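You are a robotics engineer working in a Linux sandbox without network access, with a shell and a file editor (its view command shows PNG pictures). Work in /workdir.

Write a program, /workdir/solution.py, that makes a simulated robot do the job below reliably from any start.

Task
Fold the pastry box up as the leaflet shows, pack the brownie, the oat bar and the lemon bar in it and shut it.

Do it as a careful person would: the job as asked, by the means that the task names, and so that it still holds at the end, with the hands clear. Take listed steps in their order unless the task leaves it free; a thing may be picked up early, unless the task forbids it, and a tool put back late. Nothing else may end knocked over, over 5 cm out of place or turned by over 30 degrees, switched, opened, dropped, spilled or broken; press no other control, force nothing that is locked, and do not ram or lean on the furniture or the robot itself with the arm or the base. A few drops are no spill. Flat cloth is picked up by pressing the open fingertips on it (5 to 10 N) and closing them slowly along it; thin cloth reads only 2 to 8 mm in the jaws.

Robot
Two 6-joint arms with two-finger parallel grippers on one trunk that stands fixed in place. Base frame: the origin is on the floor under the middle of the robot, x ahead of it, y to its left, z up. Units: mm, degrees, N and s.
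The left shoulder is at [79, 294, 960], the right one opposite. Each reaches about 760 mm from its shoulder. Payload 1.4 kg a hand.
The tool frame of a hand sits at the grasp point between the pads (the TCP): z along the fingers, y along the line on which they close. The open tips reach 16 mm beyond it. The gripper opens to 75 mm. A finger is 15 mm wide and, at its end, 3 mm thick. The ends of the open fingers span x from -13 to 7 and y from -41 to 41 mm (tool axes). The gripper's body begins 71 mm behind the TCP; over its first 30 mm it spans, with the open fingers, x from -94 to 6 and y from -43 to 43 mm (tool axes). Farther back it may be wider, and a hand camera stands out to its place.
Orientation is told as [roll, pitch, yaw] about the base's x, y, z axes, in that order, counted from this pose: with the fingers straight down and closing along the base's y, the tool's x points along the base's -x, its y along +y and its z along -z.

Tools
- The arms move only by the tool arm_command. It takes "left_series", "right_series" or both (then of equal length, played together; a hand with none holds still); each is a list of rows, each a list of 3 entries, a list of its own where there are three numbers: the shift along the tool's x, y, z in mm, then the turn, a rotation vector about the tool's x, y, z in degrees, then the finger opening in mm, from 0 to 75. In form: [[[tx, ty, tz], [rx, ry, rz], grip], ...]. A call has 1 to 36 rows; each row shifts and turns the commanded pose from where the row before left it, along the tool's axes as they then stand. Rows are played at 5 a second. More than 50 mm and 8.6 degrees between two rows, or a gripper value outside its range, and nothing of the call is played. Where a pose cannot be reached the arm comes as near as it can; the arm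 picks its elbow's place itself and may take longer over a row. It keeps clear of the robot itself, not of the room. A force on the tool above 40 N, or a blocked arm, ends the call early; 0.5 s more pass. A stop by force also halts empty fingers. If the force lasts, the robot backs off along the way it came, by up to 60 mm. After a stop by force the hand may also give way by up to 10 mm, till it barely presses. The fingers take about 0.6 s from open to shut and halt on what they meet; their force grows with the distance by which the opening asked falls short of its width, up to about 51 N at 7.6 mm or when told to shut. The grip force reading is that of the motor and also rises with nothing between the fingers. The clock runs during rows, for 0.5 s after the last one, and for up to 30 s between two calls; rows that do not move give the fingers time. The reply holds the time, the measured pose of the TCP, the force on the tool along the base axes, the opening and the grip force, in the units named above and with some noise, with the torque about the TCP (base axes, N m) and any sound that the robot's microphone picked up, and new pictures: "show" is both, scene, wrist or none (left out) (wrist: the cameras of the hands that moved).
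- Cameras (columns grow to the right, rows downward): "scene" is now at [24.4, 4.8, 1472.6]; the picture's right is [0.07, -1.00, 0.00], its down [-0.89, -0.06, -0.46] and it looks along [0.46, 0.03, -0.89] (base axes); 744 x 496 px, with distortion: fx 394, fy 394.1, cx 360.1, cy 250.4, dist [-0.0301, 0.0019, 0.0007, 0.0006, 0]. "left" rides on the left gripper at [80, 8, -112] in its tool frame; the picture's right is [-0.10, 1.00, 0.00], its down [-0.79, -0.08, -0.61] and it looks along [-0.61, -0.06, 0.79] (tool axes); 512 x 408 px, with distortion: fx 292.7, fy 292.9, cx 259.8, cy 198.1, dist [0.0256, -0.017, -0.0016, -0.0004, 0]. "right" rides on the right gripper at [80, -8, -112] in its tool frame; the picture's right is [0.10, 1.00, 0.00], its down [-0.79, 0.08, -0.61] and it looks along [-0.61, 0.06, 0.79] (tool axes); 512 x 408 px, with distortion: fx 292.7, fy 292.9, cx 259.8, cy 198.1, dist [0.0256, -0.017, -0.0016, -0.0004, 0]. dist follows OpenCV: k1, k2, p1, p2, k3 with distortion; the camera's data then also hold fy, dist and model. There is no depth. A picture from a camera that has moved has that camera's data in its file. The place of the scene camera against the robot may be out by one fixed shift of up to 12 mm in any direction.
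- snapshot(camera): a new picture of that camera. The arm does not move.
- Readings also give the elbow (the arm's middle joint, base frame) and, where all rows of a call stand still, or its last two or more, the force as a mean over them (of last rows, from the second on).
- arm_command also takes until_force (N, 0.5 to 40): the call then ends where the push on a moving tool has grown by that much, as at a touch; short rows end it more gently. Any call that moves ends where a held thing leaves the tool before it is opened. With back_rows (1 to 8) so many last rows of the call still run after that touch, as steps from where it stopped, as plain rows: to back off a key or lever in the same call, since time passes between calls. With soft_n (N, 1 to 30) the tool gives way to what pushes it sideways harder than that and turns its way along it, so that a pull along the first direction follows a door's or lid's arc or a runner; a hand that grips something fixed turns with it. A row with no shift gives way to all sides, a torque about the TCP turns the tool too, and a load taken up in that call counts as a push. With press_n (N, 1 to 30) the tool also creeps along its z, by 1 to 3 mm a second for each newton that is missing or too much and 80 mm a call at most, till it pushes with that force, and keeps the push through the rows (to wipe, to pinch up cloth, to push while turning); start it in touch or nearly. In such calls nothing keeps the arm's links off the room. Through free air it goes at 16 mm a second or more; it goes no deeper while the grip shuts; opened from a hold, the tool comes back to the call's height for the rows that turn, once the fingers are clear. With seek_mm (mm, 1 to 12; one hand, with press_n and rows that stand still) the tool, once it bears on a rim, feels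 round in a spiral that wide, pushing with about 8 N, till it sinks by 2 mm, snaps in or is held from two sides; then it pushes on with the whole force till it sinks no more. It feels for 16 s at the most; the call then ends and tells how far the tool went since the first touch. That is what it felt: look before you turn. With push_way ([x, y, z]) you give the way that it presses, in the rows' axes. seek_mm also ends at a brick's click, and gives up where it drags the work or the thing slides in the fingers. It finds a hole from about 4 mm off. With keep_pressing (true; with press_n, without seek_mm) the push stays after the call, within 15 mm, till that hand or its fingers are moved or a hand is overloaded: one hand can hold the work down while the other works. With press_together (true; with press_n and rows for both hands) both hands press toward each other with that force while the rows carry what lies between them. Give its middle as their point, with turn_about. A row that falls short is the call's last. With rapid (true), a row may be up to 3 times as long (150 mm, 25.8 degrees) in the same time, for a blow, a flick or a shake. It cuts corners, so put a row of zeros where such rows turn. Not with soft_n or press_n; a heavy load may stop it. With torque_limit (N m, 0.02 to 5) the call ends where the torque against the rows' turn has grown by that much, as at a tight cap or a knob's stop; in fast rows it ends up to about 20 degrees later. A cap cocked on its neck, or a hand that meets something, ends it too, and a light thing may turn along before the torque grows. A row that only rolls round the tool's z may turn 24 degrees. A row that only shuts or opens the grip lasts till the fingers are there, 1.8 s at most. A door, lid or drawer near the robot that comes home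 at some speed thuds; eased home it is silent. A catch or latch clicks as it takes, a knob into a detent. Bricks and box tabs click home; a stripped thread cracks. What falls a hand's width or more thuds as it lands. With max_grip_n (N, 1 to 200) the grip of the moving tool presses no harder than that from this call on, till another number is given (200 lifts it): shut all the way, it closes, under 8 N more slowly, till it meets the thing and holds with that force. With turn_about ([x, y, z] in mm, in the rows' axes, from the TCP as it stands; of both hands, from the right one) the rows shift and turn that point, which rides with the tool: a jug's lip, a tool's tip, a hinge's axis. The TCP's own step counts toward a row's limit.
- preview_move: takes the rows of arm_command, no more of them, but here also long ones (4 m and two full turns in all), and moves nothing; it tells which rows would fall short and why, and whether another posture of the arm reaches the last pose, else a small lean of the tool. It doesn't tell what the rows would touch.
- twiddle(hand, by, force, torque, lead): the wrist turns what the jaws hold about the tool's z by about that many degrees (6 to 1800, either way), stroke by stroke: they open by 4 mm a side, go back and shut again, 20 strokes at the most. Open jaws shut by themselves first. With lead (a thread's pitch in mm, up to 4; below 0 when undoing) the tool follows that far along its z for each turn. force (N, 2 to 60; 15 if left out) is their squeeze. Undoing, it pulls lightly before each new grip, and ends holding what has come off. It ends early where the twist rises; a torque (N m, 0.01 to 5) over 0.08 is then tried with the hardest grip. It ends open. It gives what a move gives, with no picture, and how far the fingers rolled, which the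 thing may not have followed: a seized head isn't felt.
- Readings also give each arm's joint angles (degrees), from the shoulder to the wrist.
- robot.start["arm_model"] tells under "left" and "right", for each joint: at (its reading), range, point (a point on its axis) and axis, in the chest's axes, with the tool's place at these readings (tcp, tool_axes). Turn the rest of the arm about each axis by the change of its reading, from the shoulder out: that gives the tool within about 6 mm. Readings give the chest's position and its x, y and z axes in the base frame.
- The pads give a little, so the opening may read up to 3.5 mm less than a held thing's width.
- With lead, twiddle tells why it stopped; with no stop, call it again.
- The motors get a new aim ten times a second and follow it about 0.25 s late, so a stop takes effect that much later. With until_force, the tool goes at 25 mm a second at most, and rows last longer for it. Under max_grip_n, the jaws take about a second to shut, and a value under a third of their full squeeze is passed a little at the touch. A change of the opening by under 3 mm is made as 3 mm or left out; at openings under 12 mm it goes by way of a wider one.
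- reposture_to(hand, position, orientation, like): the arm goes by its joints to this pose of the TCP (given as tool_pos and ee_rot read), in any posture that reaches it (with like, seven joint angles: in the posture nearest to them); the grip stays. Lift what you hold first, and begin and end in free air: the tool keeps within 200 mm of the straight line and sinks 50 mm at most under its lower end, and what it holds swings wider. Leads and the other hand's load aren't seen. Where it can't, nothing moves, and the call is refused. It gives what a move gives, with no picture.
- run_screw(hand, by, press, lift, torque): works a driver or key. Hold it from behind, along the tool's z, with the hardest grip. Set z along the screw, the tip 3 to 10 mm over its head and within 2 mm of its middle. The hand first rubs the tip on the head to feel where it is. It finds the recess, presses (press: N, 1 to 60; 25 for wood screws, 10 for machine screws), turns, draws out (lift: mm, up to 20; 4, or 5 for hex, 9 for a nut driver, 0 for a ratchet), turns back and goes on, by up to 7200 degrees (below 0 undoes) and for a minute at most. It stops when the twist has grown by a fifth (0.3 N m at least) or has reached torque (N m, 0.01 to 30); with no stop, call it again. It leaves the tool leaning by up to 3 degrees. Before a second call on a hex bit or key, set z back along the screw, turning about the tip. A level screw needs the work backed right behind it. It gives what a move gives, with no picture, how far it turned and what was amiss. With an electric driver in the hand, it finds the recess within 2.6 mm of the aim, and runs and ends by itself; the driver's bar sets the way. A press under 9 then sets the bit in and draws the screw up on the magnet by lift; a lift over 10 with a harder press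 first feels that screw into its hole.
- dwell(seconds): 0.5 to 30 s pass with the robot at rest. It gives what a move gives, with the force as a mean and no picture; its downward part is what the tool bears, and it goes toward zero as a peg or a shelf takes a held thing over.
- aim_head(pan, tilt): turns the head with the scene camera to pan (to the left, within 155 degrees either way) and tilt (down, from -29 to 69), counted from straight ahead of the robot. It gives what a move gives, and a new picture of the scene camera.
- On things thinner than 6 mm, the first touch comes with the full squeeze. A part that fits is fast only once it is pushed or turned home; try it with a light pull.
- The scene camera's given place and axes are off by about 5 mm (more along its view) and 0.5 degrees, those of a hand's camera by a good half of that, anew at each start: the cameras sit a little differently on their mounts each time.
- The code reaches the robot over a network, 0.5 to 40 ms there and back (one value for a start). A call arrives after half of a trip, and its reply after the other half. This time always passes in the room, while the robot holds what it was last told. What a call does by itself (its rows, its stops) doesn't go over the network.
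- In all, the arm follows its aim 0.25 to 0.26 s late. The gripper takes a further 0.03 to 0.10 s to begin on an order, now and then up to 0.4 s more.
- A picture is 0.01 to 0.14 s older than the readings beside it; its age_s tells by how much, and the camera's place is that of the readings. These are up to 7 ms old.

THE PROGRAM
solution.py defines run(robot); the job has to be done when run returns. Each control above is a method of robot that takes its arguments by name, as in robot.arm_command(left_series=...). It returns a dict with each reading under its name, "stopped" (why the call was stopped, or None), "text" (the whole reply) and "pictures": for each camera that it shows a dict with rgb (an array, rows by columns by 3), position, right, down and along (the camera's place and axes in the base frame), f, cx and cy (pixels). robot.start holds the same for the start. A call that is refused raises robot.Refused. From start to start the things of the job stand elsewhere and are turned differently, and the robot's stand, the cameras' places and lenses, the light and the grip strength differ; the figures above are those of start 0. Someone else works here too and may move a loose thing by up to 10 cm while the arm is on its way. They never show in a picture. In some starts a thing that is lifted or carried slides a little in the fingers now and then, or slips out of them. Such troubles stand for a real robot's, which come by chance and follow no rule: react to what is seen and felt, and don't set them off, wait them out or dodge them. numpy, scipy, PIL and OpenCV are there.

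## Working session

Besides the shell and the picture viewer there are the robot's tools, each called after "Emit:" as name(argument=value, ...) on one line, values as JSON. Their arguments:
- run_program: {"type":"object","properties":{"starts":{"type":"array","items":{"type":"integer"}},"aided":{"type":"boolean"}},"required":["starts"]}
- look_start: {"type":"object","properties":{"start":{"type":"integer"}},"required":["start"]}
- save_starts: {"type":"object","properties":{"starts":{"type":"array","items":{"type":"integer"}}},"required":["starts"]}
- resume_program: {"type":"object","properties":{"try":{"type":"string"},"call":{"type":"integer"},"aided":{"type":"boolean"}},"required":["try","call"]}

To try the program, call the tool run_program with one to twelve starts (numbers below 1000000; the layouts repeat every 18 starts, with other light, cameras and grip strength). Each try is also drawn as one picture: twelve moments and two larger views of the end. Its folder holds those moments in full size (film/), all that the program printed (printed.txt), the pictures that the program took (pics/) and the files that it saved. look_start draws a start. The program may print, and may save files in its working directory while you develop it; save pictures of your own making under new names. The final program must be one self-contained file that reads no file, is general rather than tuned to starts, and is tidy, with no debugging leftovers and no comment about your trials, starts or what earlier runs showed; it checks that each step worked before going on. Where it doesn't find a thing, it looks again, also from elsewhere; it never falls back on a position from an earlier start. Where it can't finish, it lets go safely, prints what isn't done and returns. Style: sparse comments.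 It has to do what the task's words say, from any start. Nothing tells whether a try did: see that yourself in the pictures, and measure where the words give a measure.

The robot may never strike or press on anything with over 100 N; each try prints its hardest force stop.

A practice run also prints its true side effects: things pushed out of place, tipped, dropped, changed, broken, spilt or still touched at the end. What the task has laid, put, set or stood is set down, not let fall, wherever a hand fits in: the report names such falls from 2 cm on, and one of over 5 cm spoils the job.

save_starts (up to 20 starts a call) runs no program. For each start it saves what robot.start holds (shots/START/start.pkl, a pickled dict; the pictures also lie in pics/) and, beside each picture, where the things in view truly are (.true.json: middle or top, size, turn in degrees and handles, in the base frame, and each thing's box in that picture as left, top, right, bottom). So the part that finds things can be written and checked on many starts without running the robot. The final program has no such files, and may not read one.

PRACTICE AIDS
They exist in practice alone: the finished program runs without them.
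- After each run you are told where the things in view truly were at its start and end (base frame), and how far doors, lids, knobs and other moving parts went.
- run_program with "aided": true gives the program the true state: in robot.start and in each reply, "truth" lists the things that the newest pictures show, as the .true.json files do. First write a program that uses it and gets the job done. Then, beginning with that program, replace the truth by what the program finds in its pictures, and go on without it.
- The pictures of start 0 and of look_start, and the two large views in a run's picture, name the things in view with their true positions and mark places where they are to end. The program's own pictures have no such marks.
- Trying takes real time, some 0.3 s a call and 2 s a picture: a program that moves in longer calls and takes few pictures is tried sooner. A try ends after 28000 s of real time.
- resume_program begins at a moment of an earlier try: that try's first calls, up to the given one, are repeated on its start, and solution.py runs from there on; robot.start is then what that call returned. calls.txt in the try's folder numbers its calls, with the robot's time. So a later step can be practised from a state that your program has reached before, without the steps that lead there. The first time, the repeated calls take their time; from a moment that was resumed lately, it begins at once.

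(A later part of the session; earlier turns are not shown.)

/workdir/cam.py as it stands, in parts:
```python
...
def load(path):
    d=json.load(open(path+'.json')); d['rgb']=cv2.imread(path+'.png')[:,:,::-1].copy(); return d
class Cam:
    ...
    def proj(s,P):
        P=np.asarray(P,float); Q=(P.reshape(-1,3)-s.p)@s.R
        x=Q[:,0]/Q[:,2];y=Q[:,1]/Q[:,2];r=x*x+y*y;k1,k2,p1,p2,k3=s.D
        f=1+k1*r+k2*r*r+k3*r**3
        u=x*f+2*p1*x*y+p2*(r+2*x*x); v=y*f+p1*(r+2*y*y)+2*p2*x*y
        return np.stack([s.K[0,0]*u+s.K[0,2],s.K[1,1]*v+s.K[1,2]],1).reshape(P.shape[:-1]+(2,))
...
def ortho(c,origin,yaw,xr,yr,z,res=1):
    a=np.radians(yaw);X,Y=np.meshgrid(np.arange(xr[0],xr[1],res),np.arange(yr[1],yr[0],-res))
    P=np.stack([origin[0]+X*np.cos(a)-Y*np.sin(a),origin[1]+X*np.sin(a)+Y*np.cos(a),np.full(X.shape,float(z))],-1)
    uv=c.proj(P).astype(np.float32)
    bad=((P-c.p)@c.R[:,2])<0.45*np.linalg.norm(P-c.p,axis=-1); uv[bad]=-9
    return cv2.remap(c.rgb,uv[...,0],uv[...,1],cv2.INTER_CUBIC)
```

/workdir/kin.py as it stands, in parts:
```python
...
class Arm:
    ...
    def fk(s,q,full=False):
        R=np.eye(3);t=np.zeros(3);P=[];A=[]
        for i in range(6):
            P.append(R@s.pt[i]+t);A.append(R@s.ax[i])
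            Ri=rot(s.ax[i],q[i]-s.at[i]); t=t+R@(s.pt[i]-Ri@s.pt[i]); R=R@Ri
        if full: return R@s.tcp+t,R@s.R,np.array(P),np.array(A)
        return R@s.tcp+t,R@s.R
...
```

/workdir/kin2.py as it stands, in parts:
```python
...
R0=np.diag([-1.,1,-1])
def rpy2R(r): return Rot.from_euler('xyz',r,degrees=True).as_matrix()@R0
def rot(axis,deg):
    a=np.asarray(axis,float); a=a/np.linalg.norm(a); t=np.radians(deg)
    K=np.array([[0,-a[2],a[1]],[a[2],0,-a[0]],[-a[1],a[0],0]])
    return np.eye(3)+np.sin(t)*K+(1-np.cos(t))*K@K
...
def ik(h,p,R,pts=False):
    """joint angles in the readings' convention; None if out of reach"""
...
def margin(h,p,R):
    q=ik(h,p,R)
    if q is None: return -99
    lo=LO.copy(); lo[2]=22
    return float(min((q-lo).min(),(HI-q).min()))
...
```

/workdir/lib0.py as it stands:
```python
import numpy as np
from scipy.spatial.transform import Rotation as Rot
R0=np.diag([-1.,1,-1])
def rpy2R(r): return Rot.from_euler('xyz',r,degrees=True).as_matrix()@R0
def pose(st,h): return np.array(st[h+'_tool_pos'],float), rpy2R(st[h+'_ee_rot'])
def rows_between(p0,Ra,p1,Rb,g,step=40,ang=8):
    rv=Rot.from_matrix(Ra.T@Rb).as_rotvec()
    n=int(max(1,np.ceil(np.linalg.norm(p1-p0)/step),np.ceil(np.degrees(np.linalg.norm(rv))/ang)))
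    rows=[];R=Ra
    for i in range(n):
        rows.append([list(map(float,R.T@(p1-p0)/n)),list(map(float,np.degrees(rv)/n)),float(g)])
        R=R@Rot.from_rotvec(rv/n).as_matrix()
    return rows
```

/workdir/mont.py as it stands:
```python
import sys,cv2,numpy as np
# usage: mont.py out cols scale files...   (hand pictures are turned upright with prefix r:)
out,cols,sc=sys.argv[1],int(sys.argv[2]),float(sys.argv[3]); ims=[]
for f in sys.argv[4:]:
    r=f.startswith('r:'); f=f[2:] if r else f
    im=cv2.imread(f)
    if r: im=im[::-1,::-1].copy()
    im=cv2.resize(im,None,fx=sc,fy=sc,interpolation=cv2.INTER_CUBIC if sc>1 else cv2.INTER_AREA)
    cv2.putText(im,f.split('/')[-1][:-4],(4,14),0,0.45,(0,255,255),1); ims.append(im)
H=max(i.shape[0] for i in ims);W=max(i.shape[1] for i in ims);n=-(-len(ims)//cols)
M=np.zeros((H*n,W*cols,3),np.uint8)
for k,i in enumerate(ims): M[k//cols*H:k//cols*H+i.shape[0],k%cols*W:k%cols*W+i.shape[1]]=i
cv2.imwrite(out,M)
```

View /workdir/v/a.png

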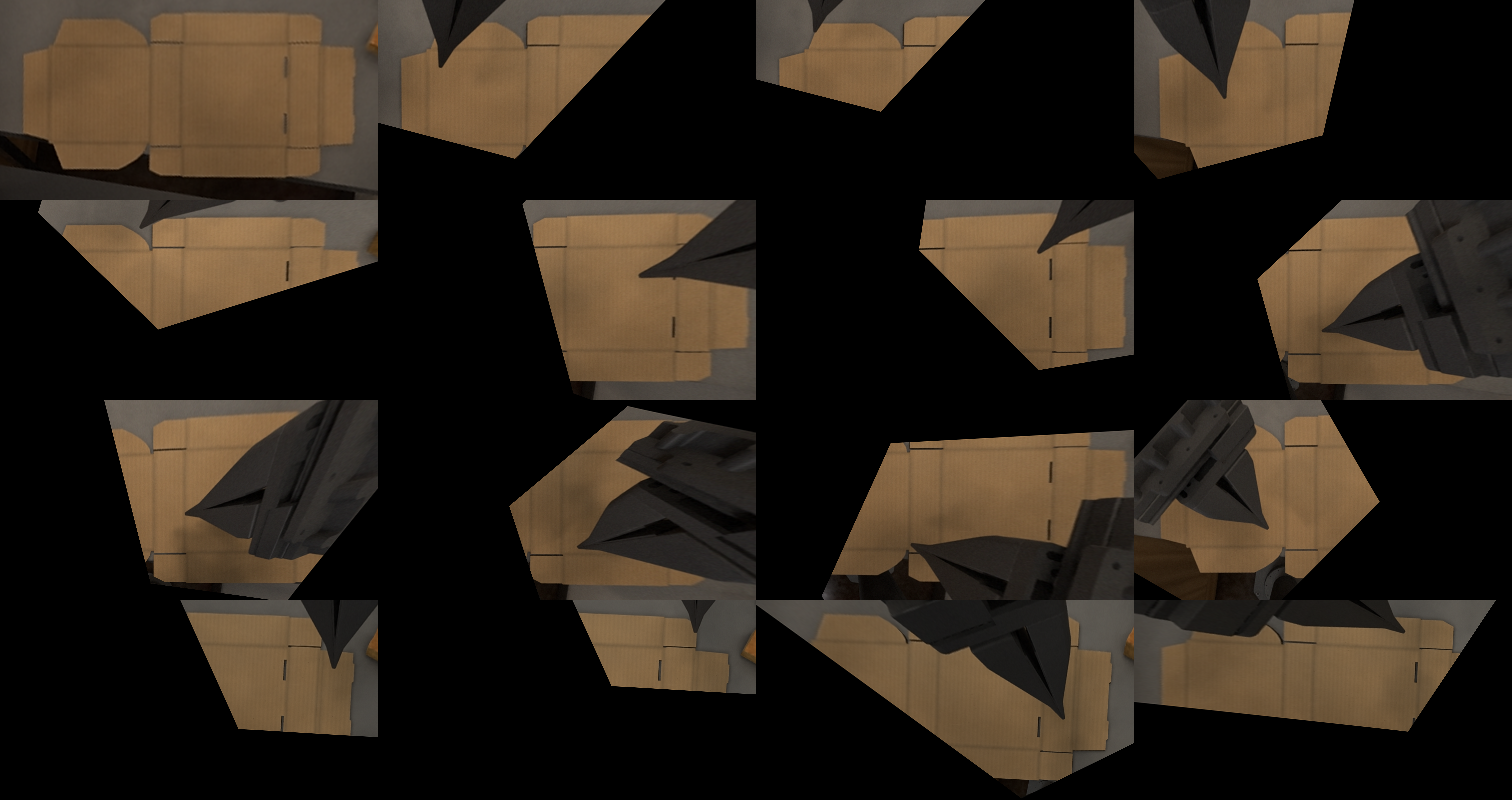

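```bash
cd /workdir; cat > blank.py <<'EOF'
import numpy as np, cv2
from scipy.spatial.transform import Rotation as Rot
from cam import Cam
HALF=[(0,-212),(35,-212),(35,-215),(67,-215),(67,-212),(87,-212),(87,-158),(91.5,-151.5),(94,-151),(138,-151),(147,-137),(147,137),(138,151),(94,151),(91.5,151.5),(87,153),(110,168),(126,190),(132,212),(132,312),(87,331),(84,334),(76,381),(0,381)]
def outline(half=None):
    h=np.array(HALF if half is None else half,float); return np.vstack([h[:-1],(h*[-1,1])[::-1][:-1]])
def samples(poly,step=4):
    P=[];N=[]
    for a,b in zip(poly,np.roll(poly,-1,0)):
        L=np.linalg.norm(b-a)
        if L<8: continue
        e=(b-a)/L
        for t in np.arange(3,L-2.9,step): P.append(a+e*t);N.append([e[1],-e[0]])
    return np.array(P),np.array(N)
def feat(rgb):
    f=cv2.GaussianBlur(rgb.astype(np.float32),(0,0),0.8)
    return f[...,0]-f[...,2], f[...,0]
def refine(c,poly,rng=(25,12,6,3,2)):
    """c: camera in the box frame, changed in place"""
    P,N=samples(poly); P3=np.c_[P,np.full(len(P),3.)]; N3=np.c_[N,np.zeros(len(P))]
    F,Rr=feat(c.rgb); H,W=F.shape
    hi=np.percentile(F,85)
    for r in rng:
      for it in range(2):
        Q=P3.copy(); Q[((c.p-P3)*N3).sum(1)>0,2]=0
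        ok=((Q-c.p)@c.R[:,2])>0.6*np.linalg.norm(Q-c.p,axis=1)
        uv=c.proj(Q); tg=c.proj(Q+np.cross([0,0,1.],N3))-uv; n=np.c_[tg[:,1],-tg[:,0]]; n/=np.linalg.norm(n,axis=1)[:,None]
        n*=np.sign(((c.proj(Q+N3)-uv)*n).sum(1))[:,None]
        ok&=(uv[:,0]>4)&(uv[:,0]<W-5)&(uv[:,1]>4)&(uv[:,1]<H-5)
        t=np.arange(-r-3,r+3.01,0.5); S=(uv[:,None]+t[None,:,None]*n[:,None]).astype(np.float32)
        V=cv2.remap(F,S[...,0],S[...,1],cv2.INTER_LINEAR,borderMode=cv2.BORDER_REPLICATE)
        L=cv2.remap(Rr,S[...,0],S[...,1],cv2.INTER_LINEAR,borderMode=cv2.BORDER_REPLICATE)
        G=V[:,4:-8]-V[:,8:-4]; k=G.argmax(1); i=np.arange(len(k))
        ok&=(G[i,k]>0.22*hi)&(k>0)&(k<G.shape[1]-1)&(L[i,np.minimum(k+12,L.shape[1]-1)]>0.42*L[i,k])
        k=np.clip(k,1,G.shape[1]-2); a,b,d=G[i,k-1],G[i,k],G[i,k+1]
        off=t[k+6]+0.25*(a-d)/np.minimum(a-2*b+d,-1e-6)
        tgt=(uv+n*off[:,None])[ok]; q=Q[ok]; nn=n[ok]
        if ok.sum()<15: return None
        for j in range(4):
            e=((c.proj(q)-tgt)*nn).sum(1); J=np.zeros((len(q),6)); p0,R0=c.p.copy(),c.R.copy()
            for m in range(6):
                d=np.zeros(6);d[m]=1; c.p=p0+d[:3]*.1; c.R=Rot.from_rotvec(d[3:]*1e-4).as_matrix()@R0
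                J[:,m]=(((c.proj(q)-tgt)*nn).sum(1)-e)/(.1 if m<3 else 1e-4)
            w=1/(1+(e/(0.25*r))**2)**2
            A=J.T@(J*w[:,None]); d=-np.linalg.solve(A+np.diag([1e-2]*3+[400]*3)*r/2,J.T@(w*e))
            c.p=p0+d[:3]; c.R=Rot.from_rotvec(d[3:]).as_matrix()@R0
    return dict(n=int((abs(e)<1).sum()),tot=len(e),rms=float(np.median(abs(e))),A=A,q=q,e=e)
def tobox(c,o,B):
    c.p=B.T@(c.p-o); c.R=B.T@c.R; return c
EOF
python3 -c "
import pickle
from cam import *
from blank import *
from kin2 import rot
st,log=pickle.load(open('runs/005_start15/cal.pkl','rb'))
o=np.array([379,-87,740.]);B=rot([0,0,1],9)
acc=0;wt=0
for h,P,r in log:
    p=list(r['pictures'].values())[0]
    c=tobox(Cam(p),o,B); p0,R0=c.p.copy(),c.R.copy()
    res=refine(c,outline())
    if res is None: print('none'); continue
    print(h,res['n'],res['tot'],round(res['rms'],2),(c.p-p0).round(1),np.degrees(Rot.from_matrix(R0.T@c.R).as_rotvec()).round(1))
    if res['n']<60: continue
    im=ortho(c,[0,0],0,(-160,160),(-230,400),3,0.45).astype(float)
    w=cv2.erode((im[...,0]>70).astype(np.uint8),np.ones((9,9)))
    w=cv2.morphologyEx((im[...,0]>70).astype(np.uint8),cv2.MORPH_CLOSE,np.ones((15,15))); w=cv2.erode(w,np.ones((9,9))).astype(float)
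    X,Y=np.meshgrid(np.arange(-160,160,.45),np.arange(400,-230,-.45)); d=np.sqrt((X-c.p[0])**2+(Y-c.p[1])**2+c.p[2]**2)
    w*=(c.p[2]/d)**3/d**6*1e12
    acc=acc+im*w[...,None];wt=wt+w
im=np.clip(acc/(wt[...,None]+1e-12)*1.4,0,255).astype(np.uint8)
pl=outline(); 
for x,y in pl: cv2.circle(im,(int(round((x+160)/.45)),int(round((400-y)/.45))),2,(0,0,255),-1)
cv2.imwrite('v/a.png',np.rot90(im)[:,:,::-1])
"
```

```text
left 234 277 0.19 [ -9.1 -11.6   0.1] [-0.2 -0.9 -0.2]
left 107 118 0.14 [5.9 0.8 7.7] [ 2.  -0.3 -0. ]
left 73 85 0.32 [24.6 21.8 -4.5] [ 4.4 -6.  -2.1]
left 85 90 0.18 [-4.1  7.3 -2.3] [-0.6 -0.5  1.3]
left 113 124 0.27 [-16.5   2.4   3.9] [-1.1  2.8  1.2]
left 132 149 0.1 [-2.   5.2  1.3] [1.4 0.1 0.7]
left 110 127 0.12 [21.4 23.3 -3.7] [ 1.4 -3.2  0.2]
left 78 83 0.08 [9.8 4.2 4.5] [ 1.8 -0.6 -0.5]
left 97 111 0.1 [4.1 1.6 1.7] [ 1.6 -0.4  1. ]
left 72 85 0.08 [4.3 3.6 1.1] [ 0.4  0.7 -0.1]
left 43 48 0.17 [ 9.4  2.6 -0.4] [ 0.4 -1.3 -0.9]
left 35 47 0.1 [4.1 1.1 5.9] [0.8 1.1 0.6]
right 89 98 0.11 [ 9.6 -6.7 17.2] [ 3.3  2.2 -1.9]
right 70 84 0.21 [ 4.7 -6.5 10.3] [ 2.1  2.3 -2.1]
right 100 116 0.21 [13.  -7.7  7.6] [ 2.4  3.4 -1.1]
right 74 79 0.15 [13.7 -4.5 -8.2] [-0.6  3.1 -1.6]
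right 116 123 0.27 [ 2.1 -8.7  2.7] [ 0.6  2.2 -1.9]
right 78 82 0.06 [ 0.8 -0.3 -5.6] [-0.7  1.1 -2.6]
right 73 75 0.1 [-1.1 -1.1  4.4] [ 0.8  0.9 -3.4]
right 83 96 0.2 [10.2 -5.9 -1.7] [ 0.1  2.5 -2. ]
right 70 77 0.14 [11.5 -7.6 13.9] [ 1.4  4.6 -0.9]
right 122 136 0.23 [ 13.  -15.8  -1.7] [ 1.1  3.9 -2.2]
```

View /workdir/v/a.png

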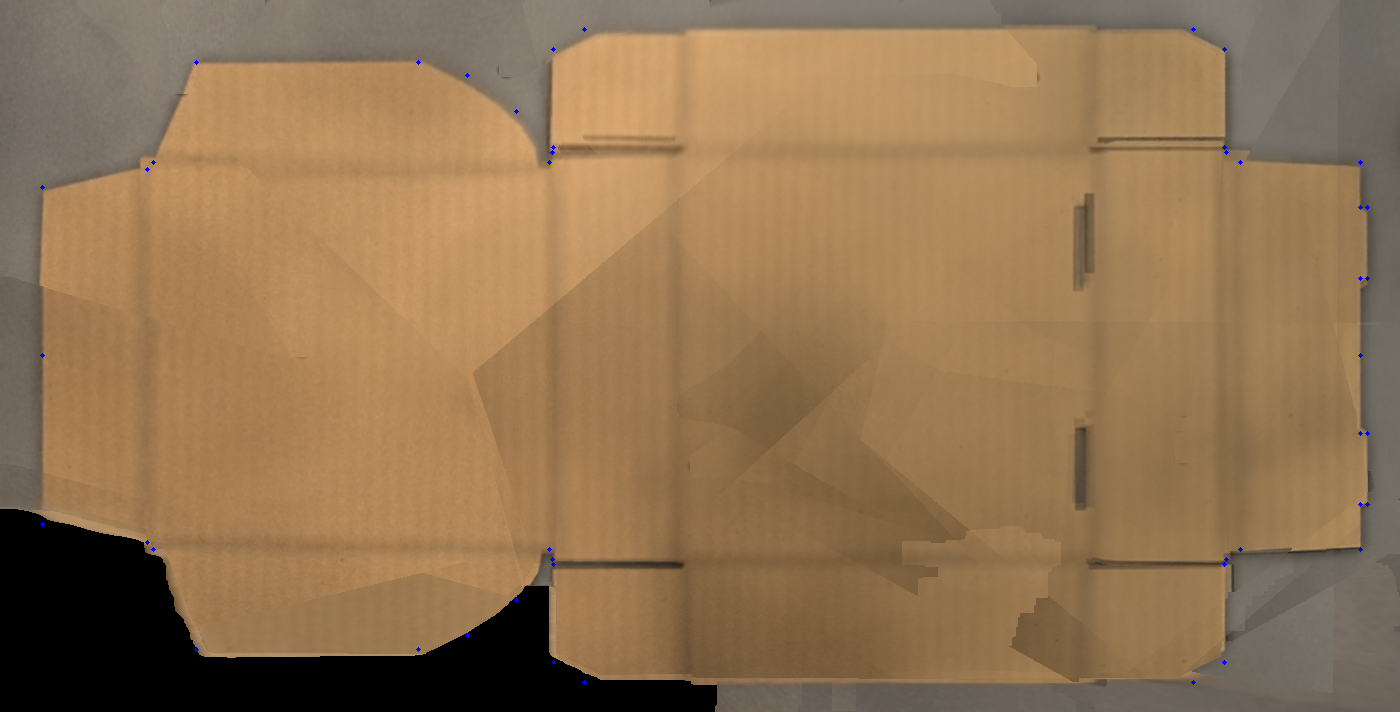

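```bash
cd /workdir; cat > ba.py <<'EOF'
import pickle,numpy as np,cv2
from cam import *
from blank import feat,tobox,refine,outline
from kin2 import rot
from scipy.optimize import least_squares
from scipy.spatial.transform import Rotation as Rot
# half model: segments (x0,y0,x1,y1,kind); outward normal is to the right of the direction
SEG=[(0,-212,32,-212,0),(38,-215,66,-215,0),(72,-212,87,-212,0),(87,-212,88,-160,0),(95,-151.5,136,-151.5,0),(136,-151.5,145.3,-131,0),(145.3,-131,145.3,-95,0),
(147,-93,147,93,0),(145.3,95,145.3,131,0),(145.3,131,136,151.5,0),(136,151.5,100,151.5,0),(98,161,110,171,0),(110,171,122,188,0),(122,188,132,210,0),(132,210,132,312,0),(132,312,90,331,0),(85,336,76,381,0),(76,381,0,381,0),
(93.5,-97,93.5,-149,1),(93.5,97,93.5,147,1),(36,-86.5,70,-86.5,1),(0,-96.5,88,-96.5,2),(0,96.5,88,96.5,2),(91.5,-85,91.5,85,2),(0,151.5,84,151.5,2),(0,334,80,334,2),(87,165,87,325,2),(98,93.5,143,93.5,2),(98,-93.5,143,-93.5,2)]
SEG=np.array(SEG,float)
def samp(SEG):
    out=[]
    for i,(x0,y0,x1,y1,k) in enumerate(SEG):
        a=np.array([x0,y0]);b=np.array([x1,y1]);L=np.linalg.norm(b-a);e=(b-a)/L;n=np.array([e[1],-e[0]])
        for t in np.arange(0 if x0==0 else 2.5,L-2.4,3):
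            for s in (1,-1): out.append([*((a+e*t)*[s,1]),*(n*[s,1]),k,i,t/L])
    return np.array(out)
def measure(c,S,r):
    F,Rr=feat(c.rgb);H,W=F.shape;hi=np.percentile(F,85)
    Q=np.c_[S[:,:2],np.full(len(S),3.)];N3=np.c_[S[:,2:4],np.zeros(len(S))];kind=S[:,4]
    Q[(((c.p-Q)*N3).sum(1)>0)&(kind==0),2]=0
    ok=((Q-c.p)@c.R[:,2])>0.6*np.linalg.norm(Q-c.p,axis=1)
    uv=c.proj(Q); tg=c.proj(Q+np.cross([0,0,1.],N3))-uv; n=np.c_[tg[:,1],-tg[:,0]]; n/=np.linalg.norm(n,axis=1)[:,None]
    sc=((c.proj(Q+N3)-uv)*n).sum(1); n*=np.sign(sc)[:,None]; sc=abs(sc)
    ok&=(uv[:,0]>6)&(uv[:,0]<W-7)&(uv[:,1]>6)&(uv[:,1]<H-7)
    t=np.arange(-r,r+.01,.5); i=np.arange(len(S))
    def at(I,d):
        P=(uv[:,None]+(t[None,:]+np.reshape(d,(-1,1)))[...,None]*n[:,None]).astype(np.float32)
        return cv2.remap(I,P[...,0],P[...,1],cv2.INTER_LINEAR,borderMode=cv2.BORDER_REPLICATE)
    G0=(at(F,-1)-at(F,1))/hi*(at(Rr,3)>.42*at(Rr,-3))
    w=np.maximum(2.5,sc*np.where(S[:,5]==18,3,4)); Rb=cv2.GaussianBlur(Rr,(0,0),1.0)
    G1=(.5*(at(Rb,-w)+at(Rb,w))-(at(Rb,0)+at(Rb,w/4)+at(Rb,-w/4))/3)/(at(Rb,w)+1)*(np.minimum(at(F,-w),at(F,w))>.5*hi)
    G=np.where(kind[:,None]==0,G0,G1); k=G.argmax(1)
    ok&=(G[i,k]>np.choose(kind.astype(int),[.22,.06,.025]))&(k>0)&(k<len(t)-1)
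    k=np.clip(k,1,len(t)-2); a,b,d=G[i,k-1],G[i,k],G[i,k+1]
    off=t[k]+0.25*(a-d)/np.minimum(a-2*b+d,-1e-6)
    return dict(i=i[ok],z=Q[ok,2],tgt=(uv+n*off[:,None])[ok],n=n[ok])
def pts(S,m,d=None):
    s=S[m['i']]; xy=s[:,:2]
    if d is not None:
        j=s[:,5].astype(int); xy=xy+s[:,2:4]*(d[j,0]+d[j,1]*(s[:,6]-.5))[:,None]
    return np.c_[xy,m['z']]
def fitcam(c,S,m,sig,d=None):
    p0,R0=c.p.copy(),c.R.copy();q=pts(S,m,d);wt=np.where(S[m['i'],4]==2,.5,1)
    def f(x):
        c.p=p0+x[:3];c.R=Rot.from_rotvec(x[3:]/200).as_matrix()@R0
        return ((c.proj(q)-m['tgt'])*m['n']).sum(1)*wt
    r=least_squares(f,np.zeros(6),loss='cauchy',f_scale=sig,diff_step=None); return f(r.x)
if __name__=='__main__':
    st,log=pickle.load(open('runs/005_start15/cal.pkl','rb'))
    o=np.array([379,-87,740.]);B=rot([0,0,1],9);cams=[]
    for h,P,r in log:
        c=tobox(Cam(list(r['pictures'].values())[0]),o,B); refine(c,outline()); cams.append(c)
    S=samp(SEG)
    for rr in (12,6,3):
        for c in cams: fitcam(c,S,measure(c,S,rr),rr/4)
    M=[measure(c,S,3) for c in cams]; base=[(c.p.copy(),c.R.copy()) for c in cams]; ns=len(SEG)
    prior=np.full((ns,2),.3); prior[SEG[:,4]==2]=10; prior[(SEG[:,0]==0),1]=100
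    def f(x):
        d=x[:2*ns].reshape(-1,2);out=[(d*prior).ravel()]
        for k,(c,m) in enumerate(zip(cams,M)):
            y=x[2*ns+6*k:2*ns+6*k+6];c.p=base[k][0]+y[:3];c.R=Rot.from_rotvec(y[3:]/200).as_matrix()@base[k][1]
            out.append(((c.proj(pts(S,m,d))-m['tgt'])*m['n']).sum(1)*np.where(S[m['i'],4]==2,.5,1))
        return np.concatenate(out)
    r=least_squares(f,np.zeros(2*ns+6*len(cams)),loss='soft_l1',f_scale=.3,max_nfev=15); e=f(r.x); print(np.median(abs(e)))
    d=r.x[:2*ns].reshape(-1,2); N=SEG.copy()
    for i,s in enumerate(SEG):
        e=s[2:4]-s[:2];e/=np.linalg.norm(e);n=np.array([e[1],-e[0]])
        N[i,:2]+=n*(d[i,0]-.5*d[i,1]);N[i,2:4]+=n*(d[i,0]+.5*d[i,1]); print(N[i].round(1),d[i].round(1))
    pickle.dump((N,[(c.p,c.R) for c in cams]),open('ba.pkl','wb'))
EOF
time python3 ba.py
```

```text
0.10419899949182937
[   0. -212.   32. -212.    0.] [0. 0.]
[  38.  -215.    66.  -215.2    0. ] [0.1 0.2]
[  72. -212.   87. -212.    0.] [ 0.  -0.1]
[  85.7 -212.    88.5 -160.     0. ] [-0.4  1.8]
[  95.  -153.4  136.  -153.5    0. ] [1.9 0. ]
[ 135.6 -151.3  145.7 -131.2    0. ] [-0.   0.8]
[ 144.7 -131.   144.3  -95.     0. ] [-0.8 -0.4]
[146.4 -93.  146.7  93.    0. ] [-0.5  0.3]
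[144.6  95.  144.8 131.    0. ] [-0.6  0.2]
[145.2 131.  135.3 151.2   0. ] [-0.5 -0.7]
[136.  151.6 100.  151.8   0. ] [0.2 0.2]
[ 98.6 160.3 110.8 170.    0. ] [1.1 0.4]
[110.9 170.4 122.9 187.3   0. ] [1.1 0.1]
[123.2 187.5 134.2 209.    0. ] [1.8 1.1]
[134.1 210.  134.2 312.    0. ] [2.2 0.1]
[131.5 311.   88.5 327.7   0. ] [-2.4 -2.5]
[ 82.6 335.5  71.5 380.1   0. ] [-3.5 -2.2]
[ 76.  381.5   0.  381.7   0. ] [0.6 0.2]
[  93.8  -97.    93.9 -149.     1. ] [-0.4 -0.1]
[ 93.   97.   93.2 147.    1. ] [-0.4  0.2]
[ 36. -90.  70. -90.   1.] [ 3.5 -0. ]
[  0.  -96.9  88.  -96.9   2. ] [0.4 0. ]
[ 0.  96.7 88.  96.7  2. ] [-0.2  0. ]
[ 91.3 -85.   91.3  85.    2. ] [-0.2 -0. ]
[  0.  151.9  84.  151.9   2. ] [-0.4 -0. ]
[  0. 334.  80. 334.   2.] [ 0. -0.]
[ 86.8 165.   86.9 325.    2. ] [-0.2  0. ]
[ 98.   93.4 143.   93.4   2. ] [ 0.1 -0. ]
[ 98.  -93.5 143.  -93.5   2. ] [-0.  0.]
real	0m9.054s
user	0m12.125s
sys	0m0.206s
```

```bash
cd /workdir; cat > fitarm.py <<'EOF'
import pickle,numpy as np
from kin import Arm
from kin2 import *
from cam import *
from scipy.optimize import least_squares
np.set_printoptions(precision=1,suppress=True,linewidth=150)
st,log=pickle.load(open('runs/005_start15/cal.pkl','rb')); N,C=pickle.load(open('ba.pkl','rb'))
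o=np.array([379,-87,740.]);B=rot([0,0,1],9)
for hand in ['left','right']:
    A=Arm(st,hand); D=[]
    for (h,P,r),(p,R) in list(zip(log,C))[1:]:
        if h!=hand: continue
        c=Cam(r['pictures'][h]); tp=np.array(r[h+'_tool_pos']);tR=rpy2R(r[h+'_ee_rot'])
        cp=tR.T@(c.p-tp); cR=tR.T@c.R
        Rt=B@R@cR.T; pt=B@p+o-Rt@cp
        q=ik(h,tp,tR); D.append((q,pt,Rt))
        print(q,pt-tp,np.degrees(Rot.from_matrix(Rt@tR.T).as_rotvec()),ik(h,pt,Rt)-q)
    def f(x):
        out=[]
        for q,pt,Rt in D:
            p,R=A.fk(q+x[:6]); p=p+R@x[6:9]+x[12:15]; R=R@Rot.from_rotvec(np.radians(x[9:12])).as_matrix()
            out+=list(p-pt)+list(3*np.degrees(Rot.from_matrix(R@Rt.T).as_rotvec()))
        return np.r_[out,x[:6]*.3,x[6:9]*.4,x[9:12]*3,x[12:15]*1]
    r=least_squares(f,np.zeros(15)); print(r.x); print(r.fun[:-15].reshape(-1,6)/[1,1,1,3,3,3])
EOF
python3 fitarm.py
```

```text
[ 11.2  14.7 113.2  51.9  89.7  11. ] [-1.6  2.3  4.5] [-0.3  1.5 -0.2] [-0.6  0.5 -1.5  2.4 -0.5 -0.8]
[ 7.  32.3 95.2 52.1 89.9  7.1] [-0.9  2.9  2.8] [-0.8  1.6 -0.4] [-0.8  0.9 -1.8  2.4 -1.  -1.2]
[ 24.   15.6 119.4  45.3  89.7  53.6] [-2.3  2.4  3.6] [ 0.6  1.5 -0.1] [-0.3  0.4 -1.2  2.4 -0.1 -0.4]
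[24.6 49.2 66.5 64.2 90.  -5.1] [0.7 6.5 3.1] [0.4 1.6 0. ] [-0.8  1.2 -2.5  3.  -0.2 -0.8]
[ 42.9  26.5  92.4  42.2  84.2 -16. ] [ 0.9  7.3 -1.5] [ 1.4  1.  -0.3] [-0.7  0.7 -0.9  2.1  0.1 -1.1]
[51.4 47.1 65.7 48.2 96.9 20.1] [ 1.5  8.6 -2.7] [ 1.9  1.  -0.3] [-0.6  0.9 -1.2  2.3  0.1 -1. ]
[51.5 43.7 86.3 50.2 90.1 -8.3] [5.3 8.4 0.9] [1.4 1.1 0.1] [-1.2  1.  -1.6  2.4  0.1 -1.1]
[ 62.6  45.4  88.3  47.7 119.7   3. ] [3.8 6.4 0.7] [ 1.8  1.  -0.1] [-0.9  0.7 -1.   1.8 -0.  -1.1]
[ 41.1  52.9  74.6  62.8  62.  -21.3] [7.1 6.4 0.6] [0.8 0.6 0.1] [-1.2  1.3 -2.4  2.6  0.4 -1.1]
[ 49.5  23.6 108.9  47.9  90.  -50.3] [4.3 5.7 1.1] [1.1 1.1 0. ] [-1.2  1.  -1.5  2.1 -0.1 -1.2]
[ 25.4  20.8 120.2  41.   70.1  84.8] [-0.6  1.9  2.9] [ 0.7  1.2 -0.2] [-0.2  0.4 -1.4  2.5  0.1 -0.4]
[-0.6  0.9 -0.8  1.6 -0.2 -0.8  2.   1.3 -3.7 -0.1 -0.  -0.   2.6 -1.4 -0.1]
[[-0.1  1.3 -1.2  0.4  0.1  0. ]
 [-1.5  1.4 -0.7  0.8  0.   0.2]
 [ 0.8  0.3 -0.6 -0.1  0.2 -0. ]
 [-1.1  0.4 -2.   0.1 -0.  -0.2]
 [ 2.2  0.3  0.8 -0.4  0.   0.1]
 [ 0.6 -0.3  0.8 -0.5  0.   0.1]
 [-1.7 -1.5  0.6 -0.3  0.1 -0.3]
 [-1.1 -0.5  1.1 -0.1  0.1  0.1]
 [-2.4  0.6  0.2 -0.2  0.5 -0.1]
 [ 0.5 -0.8  1.  -0.1  0.1 -0.2]
 [ 1.2  0.3 -0.  -0.3  0.2  0.1]]
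[ 5.2 30.2 92.1 57.5 89.9  5.2] [ 4.4 -3.5 -0.1] [1.  1.1 3.1] [-0.7  1.9 -2.7  1.9 -1.1 -3.8]
[ 9.3 50.2 64.7 64.8 89.9  9.2] [ 3.6 -3.3 -0. ] [0.5 1.3 3. ] [-0.4  2.5 -4.4  3.1 -0.7 -3.4]
[ 13.8  23.4 114.8  42.1  89.9 -15.8] [ 4.2 -2.8 -1. ] [0.6 1.1 3. ] [-0.7  1.5 -1.8  1.3 -0.8 -3.7]
[ 20.3  54.9  56.1  69.   90.  -39.3] [ 4.3 -1.2 -2.4] [0.6 1.3 3. ] [-0.4  2.2 -3.6  2.4 -1.  -3.4]
[ 32.1  19.9 101.7  40.9  80.8 -26.6] [ 2.8 -2.1 -1.8] [-0.7  0.5  3.4] [-0.5  1.3 -1.6  1.7 -0.8 -3.8]
[ 32.3  37.   89.5  64.4 106.7 -55.9] [ 3.5 -0.5 -3.8] [0.5 2.1 2.7] [-0.5  0.9 -0.8  0.4 -0.9 -3.6]
[ 10.2  23.3 120.6  36.2  90.2  49.8] [ 1.3 -4.1 -0.1] [0.4 1.4 3.4] [-0.8  1.5 -2.   1.8 -0.6 -4.1]
[  7.6  39.  101.   56.9  65.1 -36.2] [ 6.4 -1.2 -0.4] [ 1.6 -0.6  2.4] [-0.4  1.3 -2.2  1.5 -0.7 -3.4]
[ 34.4  25.  124.3  27.4 119.5  -6.4] [ 4.9 -3.6 -0.8] [-1.   2.7  2.9] [-1.   1.1 -1.4  0.9 -0.9 -4.5]
[ 40.1  20.4 116.4  13.3  90.2  -0. ] [ 4.6 -5.6 -3.3] [-1.7  0.4  3.3] [-1.1  1.2 -1.4  1.6 -1.2 -4.3]
[-0.4  0.6 -0.5  1.  -1.  -3.5 -2.3 -0.4 -0.7  0.2  0.  -0.   3.1 -1.4 -0.5]
[[-1.2 -0.3 -0.7 -0.3  0.1  0. ]
 [-0.9 -1.3 -1.5  0.1 -0.1  0.2]
 [-0.1  0.6  0.2 -0.   0.   0.1]
 [-0.4 -0.8  0.  -0.1 -0.1  0.2]
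 [ 1.9  0.2  0.8  0.3 -0.3 -0.2]
 [-0.   0.4  0.8 -0.2  0.3  0.1]
 [-0.4 -0.4 -0.   0.3  0.  -0.2]
 [-1.2 -0.2 -0.4  0.2  0.3  0. ]
 [-0.9  1.3 -0.2 -0.  -0.  -0.2]
 [ 0.1  1.9  1.6  0.2 -0.2 -0.2]]
```

```bash
cd /workdir; cat > solution.py <<'EOF'
import sys,pickle; sys.path.insert(0,'/workdir')
from lib0 import *
from kin2 import margin,rot
def run(robot):
    st=robot.start
    P={h:pose(st,h) for h in ['left','right']}
    log=[]
    def go(h,p1,R1,g=0,show='none'):
        p,R=P[h]; m=margin(h,np.array(p1,float),R1)
        if m<2: print('skip',h,p1,m); return
        rows=rows_between(p,R,np.array(p1,float),R1,g)
        r=robot.arm_command(**{h+'_series':rows+[[[0,0,0],[0,0,0],g]]},show=show)
        P[h]=np.array(p1,float),R1
        print(h,np.round(r[h+'_tool_pos']-P[h][0]),r['stopped'])
        return r
    go('left',[330,200,900],rpy2R([0,0,0]))
    go('right',[330,-20,1000],rpy2R([0,-40,80]),75)
    for g,yaw,p in [(0,0,(330,90,870)),(0,-90,(330,90,870)),(75,-90,(330,90,870)),(0,-45,(330,90,870))]:
        go('left',p,rpy2R([0,0,yaw]),g)
        log.append(robot.snapshot(camera='right')); log[-1]['st']=robot.dwell(seconds=0.5)
    print(log[0].keys())
    pickle.dump(log,open('fing.pkl','wb'))
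EOF
```

```text
(no output)
```

Emit:
run_program(starts=[15])

```text
start 15: the program ran to its end; ended at 15 s after 14 calls; force stops 0; side effects: none; picture: runs/006_start15/film.png
truly, at the start (base frame, mm): pastry box middle [379.0, -87.0, 741.0], turned 9.0 degrees; brownie middle [605.0, -350.0, 752.0], turned 143.0 degrees; pastry box inside top [378.0, -85.0, 743.0], turned 9.0 degrees; oat bar middle [507.0, -350.0, 751.0], turned 73.0 degrees; lemon bar middle [574.0, -503.0, 750.0], turned -17.0 degrees; pastry box left back ear middle [242.0, 17.0, 741.0], turned to 0.0 degrees (shut 90.0, open 0.0); pastry box back wall middle [360.0, 36.0, 741.0], turned to -0.0 degrees (shut 90.0, open 0.0); pastry box left side middle [261.0, -104.0, 741.0], turned to -0.0 degrees (shut 90.0, open 0.0); pastry box left lid wing middle [234.0, 141.0, 741.0], turned to 0.0 degrees (shut 90.0, open 0.0); pastry box lid middle [342.0, 154.0, 741.0], turned to 0.0 degrees (shut 90.0, open 0.0); pastry box right back ear middle [478.0, 53.0, 741.0], turned to 0.0 degrees (shut 90.0, open 0.0); pastry box inner wall middle [406.0, -270.0, 741.0], turned to -0.0 degrees (shut 90.0, open 0.0); pastry box left front ear middle [279.0, -226.0, 741.0], turned to -0.0 degrees (shut 90.0, open 0.0); pastry box right side middle [496.0, -69.0, 741.0], turned to 0.0 degrees (shut 90.0, open 0.0); pastry box wall top middle [402.0, -240.0, 741.0], turned to -0.0 degrees (shut 90.0, open 0.0); pastry box front wall middle [397.0, -209.0, 741.0], turned to -0.0 degrees (shut 90.0, open 0.0)
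truly, at the end (base frame, mm): pastry box middle [379.0, -87.0, 741.0], turned 9.0 degrees; brownie middle [605.0, -350.0, 752.0], turned 143.0 degrees; pastry box inside top [378.0, -85.0, 743.0], turned 9.0 degrees; oat bar middle [507.0, -350.0, 751.0], turned 73.0 degrees; lemon bar middle [574.0, -503.0, 750.0], turned -17.0 degrees; pastry box lid middle [342.0, 154.0, 741.0], turned to 0.0 degrees (shut 90.0, open 0.0); pastry box back wall middle [360.0, 36.0, 741.0], turned to -0.0 degrees (shut 90.0, open 0.0); pastry box left lid wing middle [234.0, 141.0, 741.0], turned to 0.0 degrees (shut 90.0, open 0.0); pastry box left back ear middle [242.0, 17.0, 741.0], turned to 0.0 degrees (shut 90.0, open 0.0); pastry box right lid wing middle [449.0, 174.0, 741.0], turned to 0.0 degrees (shut 90.0, open 0.0); pastry box right back ear middle [478.0, 53.0, 741.0], turned to 0.0 degrees (shut 90.0, open 0.0); pastry box lid flap middle [325.0, 267.0, 741.0], turned to 0.0 degrees (shut 90.0, open 0.0); pastry box left side middle [261.0, -104.0, 741.0], turned to -0.0 degrees (shut 90.0, open 0.0); pastry box right side middle [496.0, -69.0, 741.0], turned to 0.0 degrees (shut 90.0, open 0.0); pastry box front wall middle [397.0, -209.0, 741.0], turned to -0.0 degrees (shut 90.0, open 0.0); pastry box left front ear middle [279.0, -226.0, 741.0], turned to -0.0 degrees (shut 90.0, open 0.0)
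truly, parts that move: pastry box left back ear turns from 90 (shut) to 0 (open) degrees: 0 at the start, 0 to 0 on the way, 0 at the end; pastry box back wall turns from 90 (shut) to 0 (open) degrees: -0 at the start, -0 to -0 on the way, -0 at the end; pastry box left side turns from 90 (shut) to 0 (open) degrees: -0 at the start, -0 to -0 on the way, -0 at the end; pastry box left lid wing turns from 90 (shut) to 0 (open) degrees: 0 at the start, 0 to 0 on the way, 0 at the end; pastry box lid turns from 90 (shut) to 0 (open) degrees: 0 at the start, 0 to 0 on the way, 0 at the end; pastry box right back ear turns from 90 (shut) to 0 (open) degrees: 0 at the start, 0 to 0 on the way, 0 at the end; pastry box inner wall turns from 90 (shut) to 0 (open) degrees: -0 at the start, -0 to -0 on the way, -0 at the end; pastry box left front ear turns from 90 (shut) to 0 (open) degrees: -0 at the start, -0 to -0 on the way, -0 at the end
left [-1.  1.  2.] None
right [1. 0. 2.] None
left [-1. -1.  2.] None
left [0. 0. 0.] None
left [0. 0. 0.] None
left [ 0.  0. -0.] None
dict_keys(['stopped', 'text', 'taken', 'pictures', 'st'])
```

```bash
cd /workdir; d=$(ls -d runs/* | tail -1)/pics; python3 mont.py v/b.png 2 1.3 $(for i in $(ls $d/*right.png | tail -n +2); do echo r:$i; done)
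```

```text
(no output)
```

View /workdir/v/b.png

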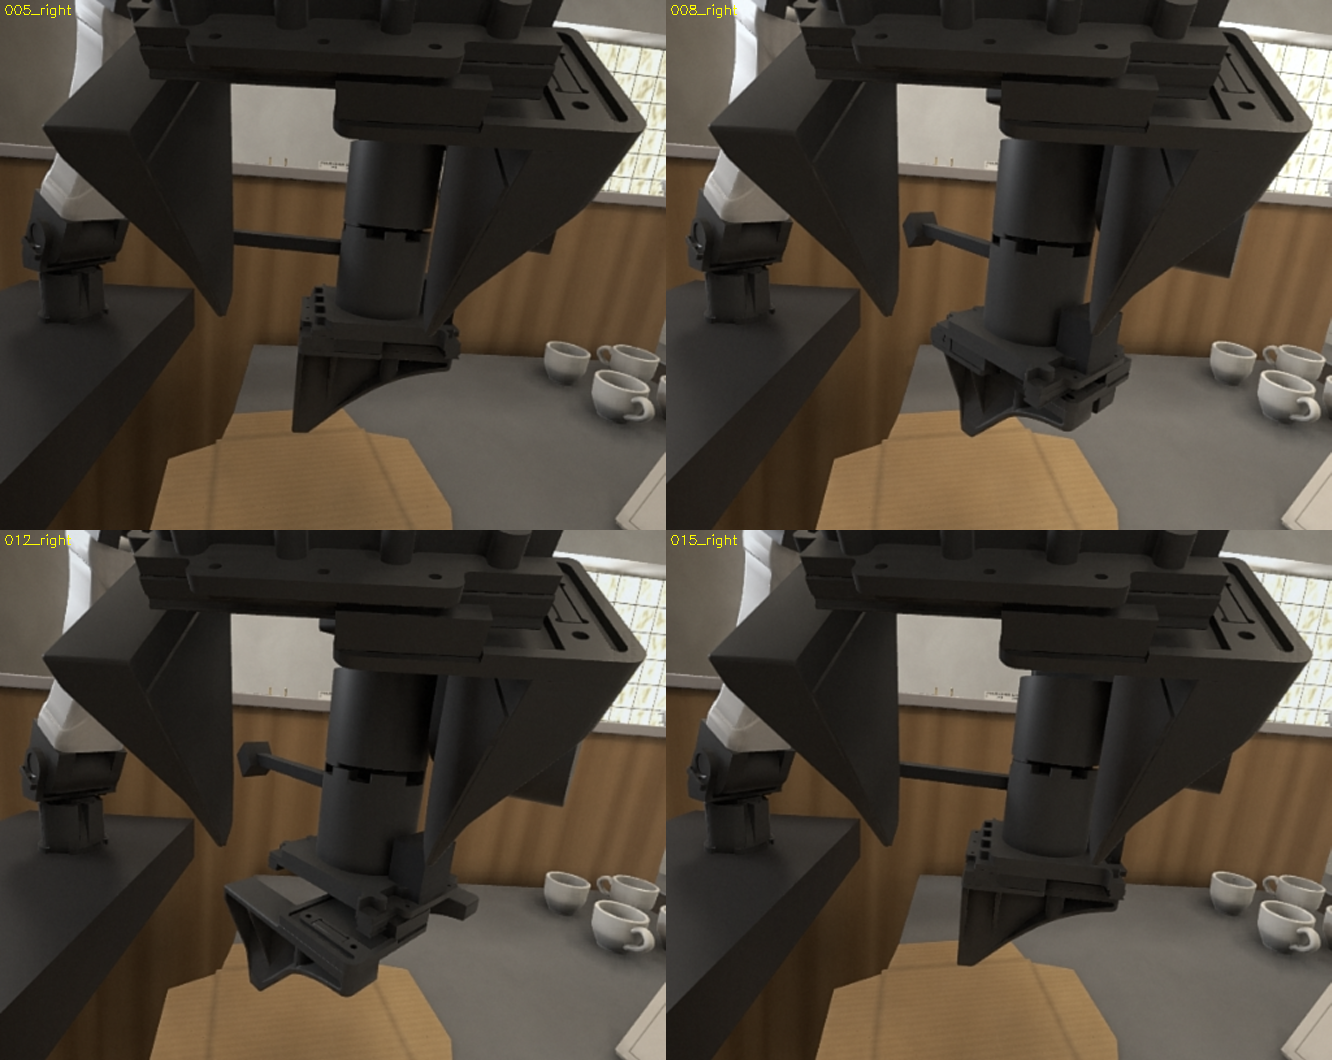

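```bash
cd /workdir; python3 -c "
import pickle
from cam import *
from kin2 import *
log=pickle.load(open('runs/006_start15/fing.pkl','rb'))
ims=[]
for r in log:
    s=r['st']; print(s['left_tool_pos'],s['left_ee_rot'],s['left_joint angles'],s['right_tool_pos'],s['right_ee_rot'])
r=log[0]; s=r['st']; c=Cam(r['pictures']['right']); p=np.array(s['left_tool_pos']);R=rpy2R(s['left_ee_rot'])
X,Z=np.meshgrid(np.arange(110,-130,-.3),np.arange(-200,30,.3))
uv=c.proj(p+X[...,None]*R[:,0]+Z[...,None]*R[:,2]).astype(np.float32)
im=cv2.remap(c.rgb,uv[...,0],uv[...,1],cv2.INTER_CUBIC); im=(255*(im/255.)**.55).astype(np.uint8)
for x in range(-120,101,20):
    u=int((110-x)/.3); cv2.line(im,(u,0),(u,800),(0,255,0) if x==0 else (0,110,0),1); cv2.putText(im,str(x),(u+2,12),0,.4,(255,255,0))
for z in range(-180,30,20):
    v=int((z+200)/.3); cv2.line(im,(0,v),(800,v),(0,255,0) if z==0 else (0,110,0),1); cv2.putText(im,str(z),(2,v-2),0,.4,(255,255,0))
c=Cam(load('runs/004_start0/pics/004_left')); 
import json
cp=np.array([80,8,-112.]); c.p=cp; c.R=np.array([[-0.0986,0.9951,0],[-.7891,-.0788,-.6093],[-.6064,-.0595,.793]]).T
Y,Z=np.meshgrid(np.arange(-60,60,.3),np.arange(-200,30,.3))
uv=c.proj(np.stack([Y*0+6,Y,Z],-1)).astype(np.float32)
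im2=cv2.remap(c.rgb,uv[...,0],uv[...,1],cv2.INTER_CUBIC); im2=(255*(im2/255.)**.55).astype(np.uint8)
for x in range(-60,61,10):
    u=int((60+x)/.3); cv2.line(im2,(u,0),(u,800),(0,255,0) if x==0 else (0,110,0),1); cv2.putText(im2,str(x),(u+2,300),0,.4,(255,255,0))
for z in range(-180,30,20):
    v=int((z+200)/.3); cv2.line(im2,(0,v),(800,v),(0,255,0) if z==0 else (0,110,0),1)
cv2.imwrite('v/a.png',np.hstack([im,im2])[:,:,::-1])
"
```

```text
[329.5, 89.1, 872.1] [0.0, -0.4, -0.3] [34.1, 26.7, 0.0, 96.3, 56.7, 90.3, 33.8] [330.7, -19.7, 1002.4] [0.0, -39.8, 79.4]
[330.1, 90.0, 870.0] [0.2, 0.1, -48.4] [39.2, 28.8, 0.0, 93.7, 57.6, 90.2, -9.2] [330.7, -19.5, 1002.5] [0.0, -39.8, 79.5]
[330.2, 90.5, 870.4] [-0.1, 0.0, -48.5] [39.0, 28.7, 0.0, 93.8, 57.6, 89.9, -9.6] [330.7, -19.5, 1002.5] [0.0, -39.8, 79.5]
[330.2, 90.0, 869.7] [0.1, 0.3, -3.9] [34.1, 27.7, 0.0, 95.5, 57.1, 89.9, 30.2] [330.8, -19.4, 1002.5] [0.0, -39.8, 79.5]
```

View /workdir/v/a.png

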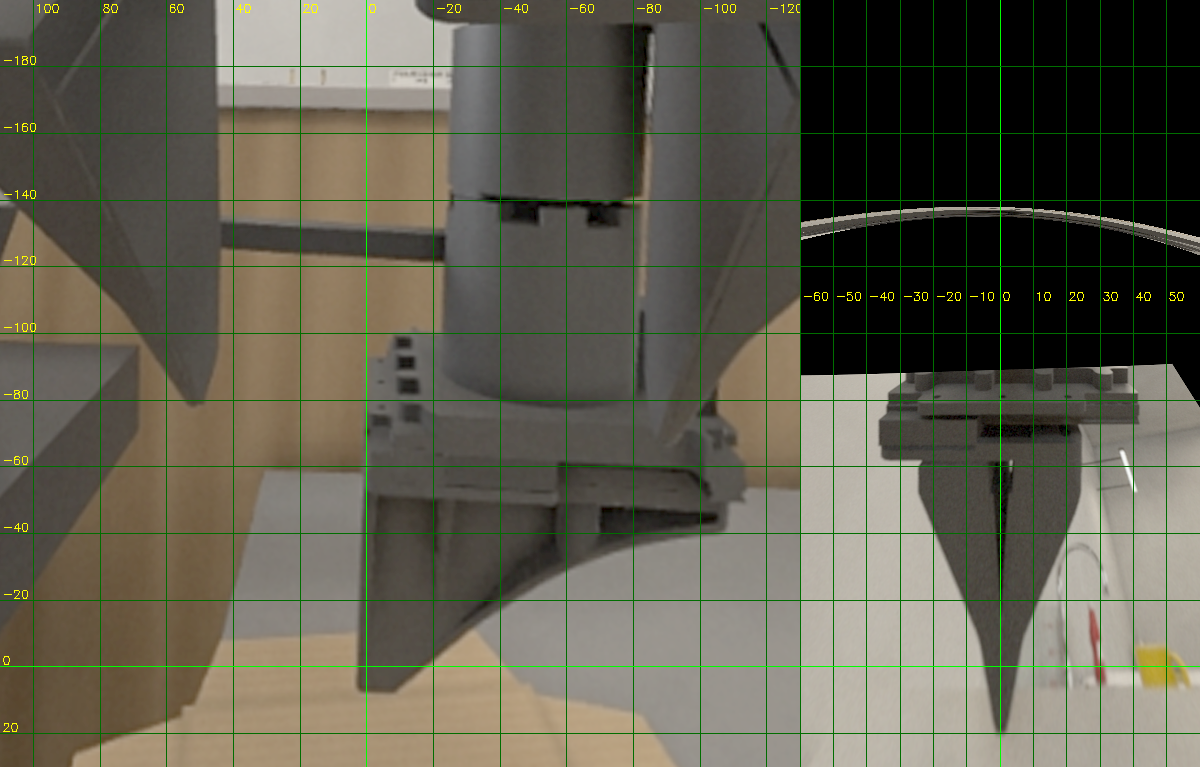

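```bash
cd /workdir
cat > /tmp/t.py <<'EOF'
import pickle,cv2,numpy as np
ims=[]
for s in [0,4,6,11,12]:
    st=pickle.load(open(f'/workdir/shots/{s}/start.pkl','rb'))
    row=[]
    for h in ['left','right']:
        p=st['pictures'][h]; im=p['rgb'][130:210,150:370]
        row.append(cv2.resize(im,None,fx=3,fy=3,interpolation=cv2.INTER_CUBIC))
        print(s,h,p['f'],p['cx'],p['cy'],p['rgb'].shape,st[h+'_opening'])
    ims.append(np.hstack(row))
cv2.imwrite('/workdir/v/a.png',np.vstack(ims)[:,:,::-1])
from kin2 import *
for s in [0,4,6]:
    st=pickle.load(open(f'/workdir/shots/{s}/start.pkl','rb'))
    for h in ['left','right']:
        p=st['pictures'][h];R=rpy2R(st[h+'_ee_rot']); print(R.T@(p['position']-st[h+'_tool_pos']),(np.array([p['right'],p['down'],p['along']])@R).round(3).tolist())
EOF
PYTHONPATH=. python3 /tmp/t.py
```

```text
Traceback (most recent call last):
  File "/tmp/t.py", line 1, in <module>
    import pickle,cv2,numpy as np
ModuleNotFoundError: No module named 'cv2'
```

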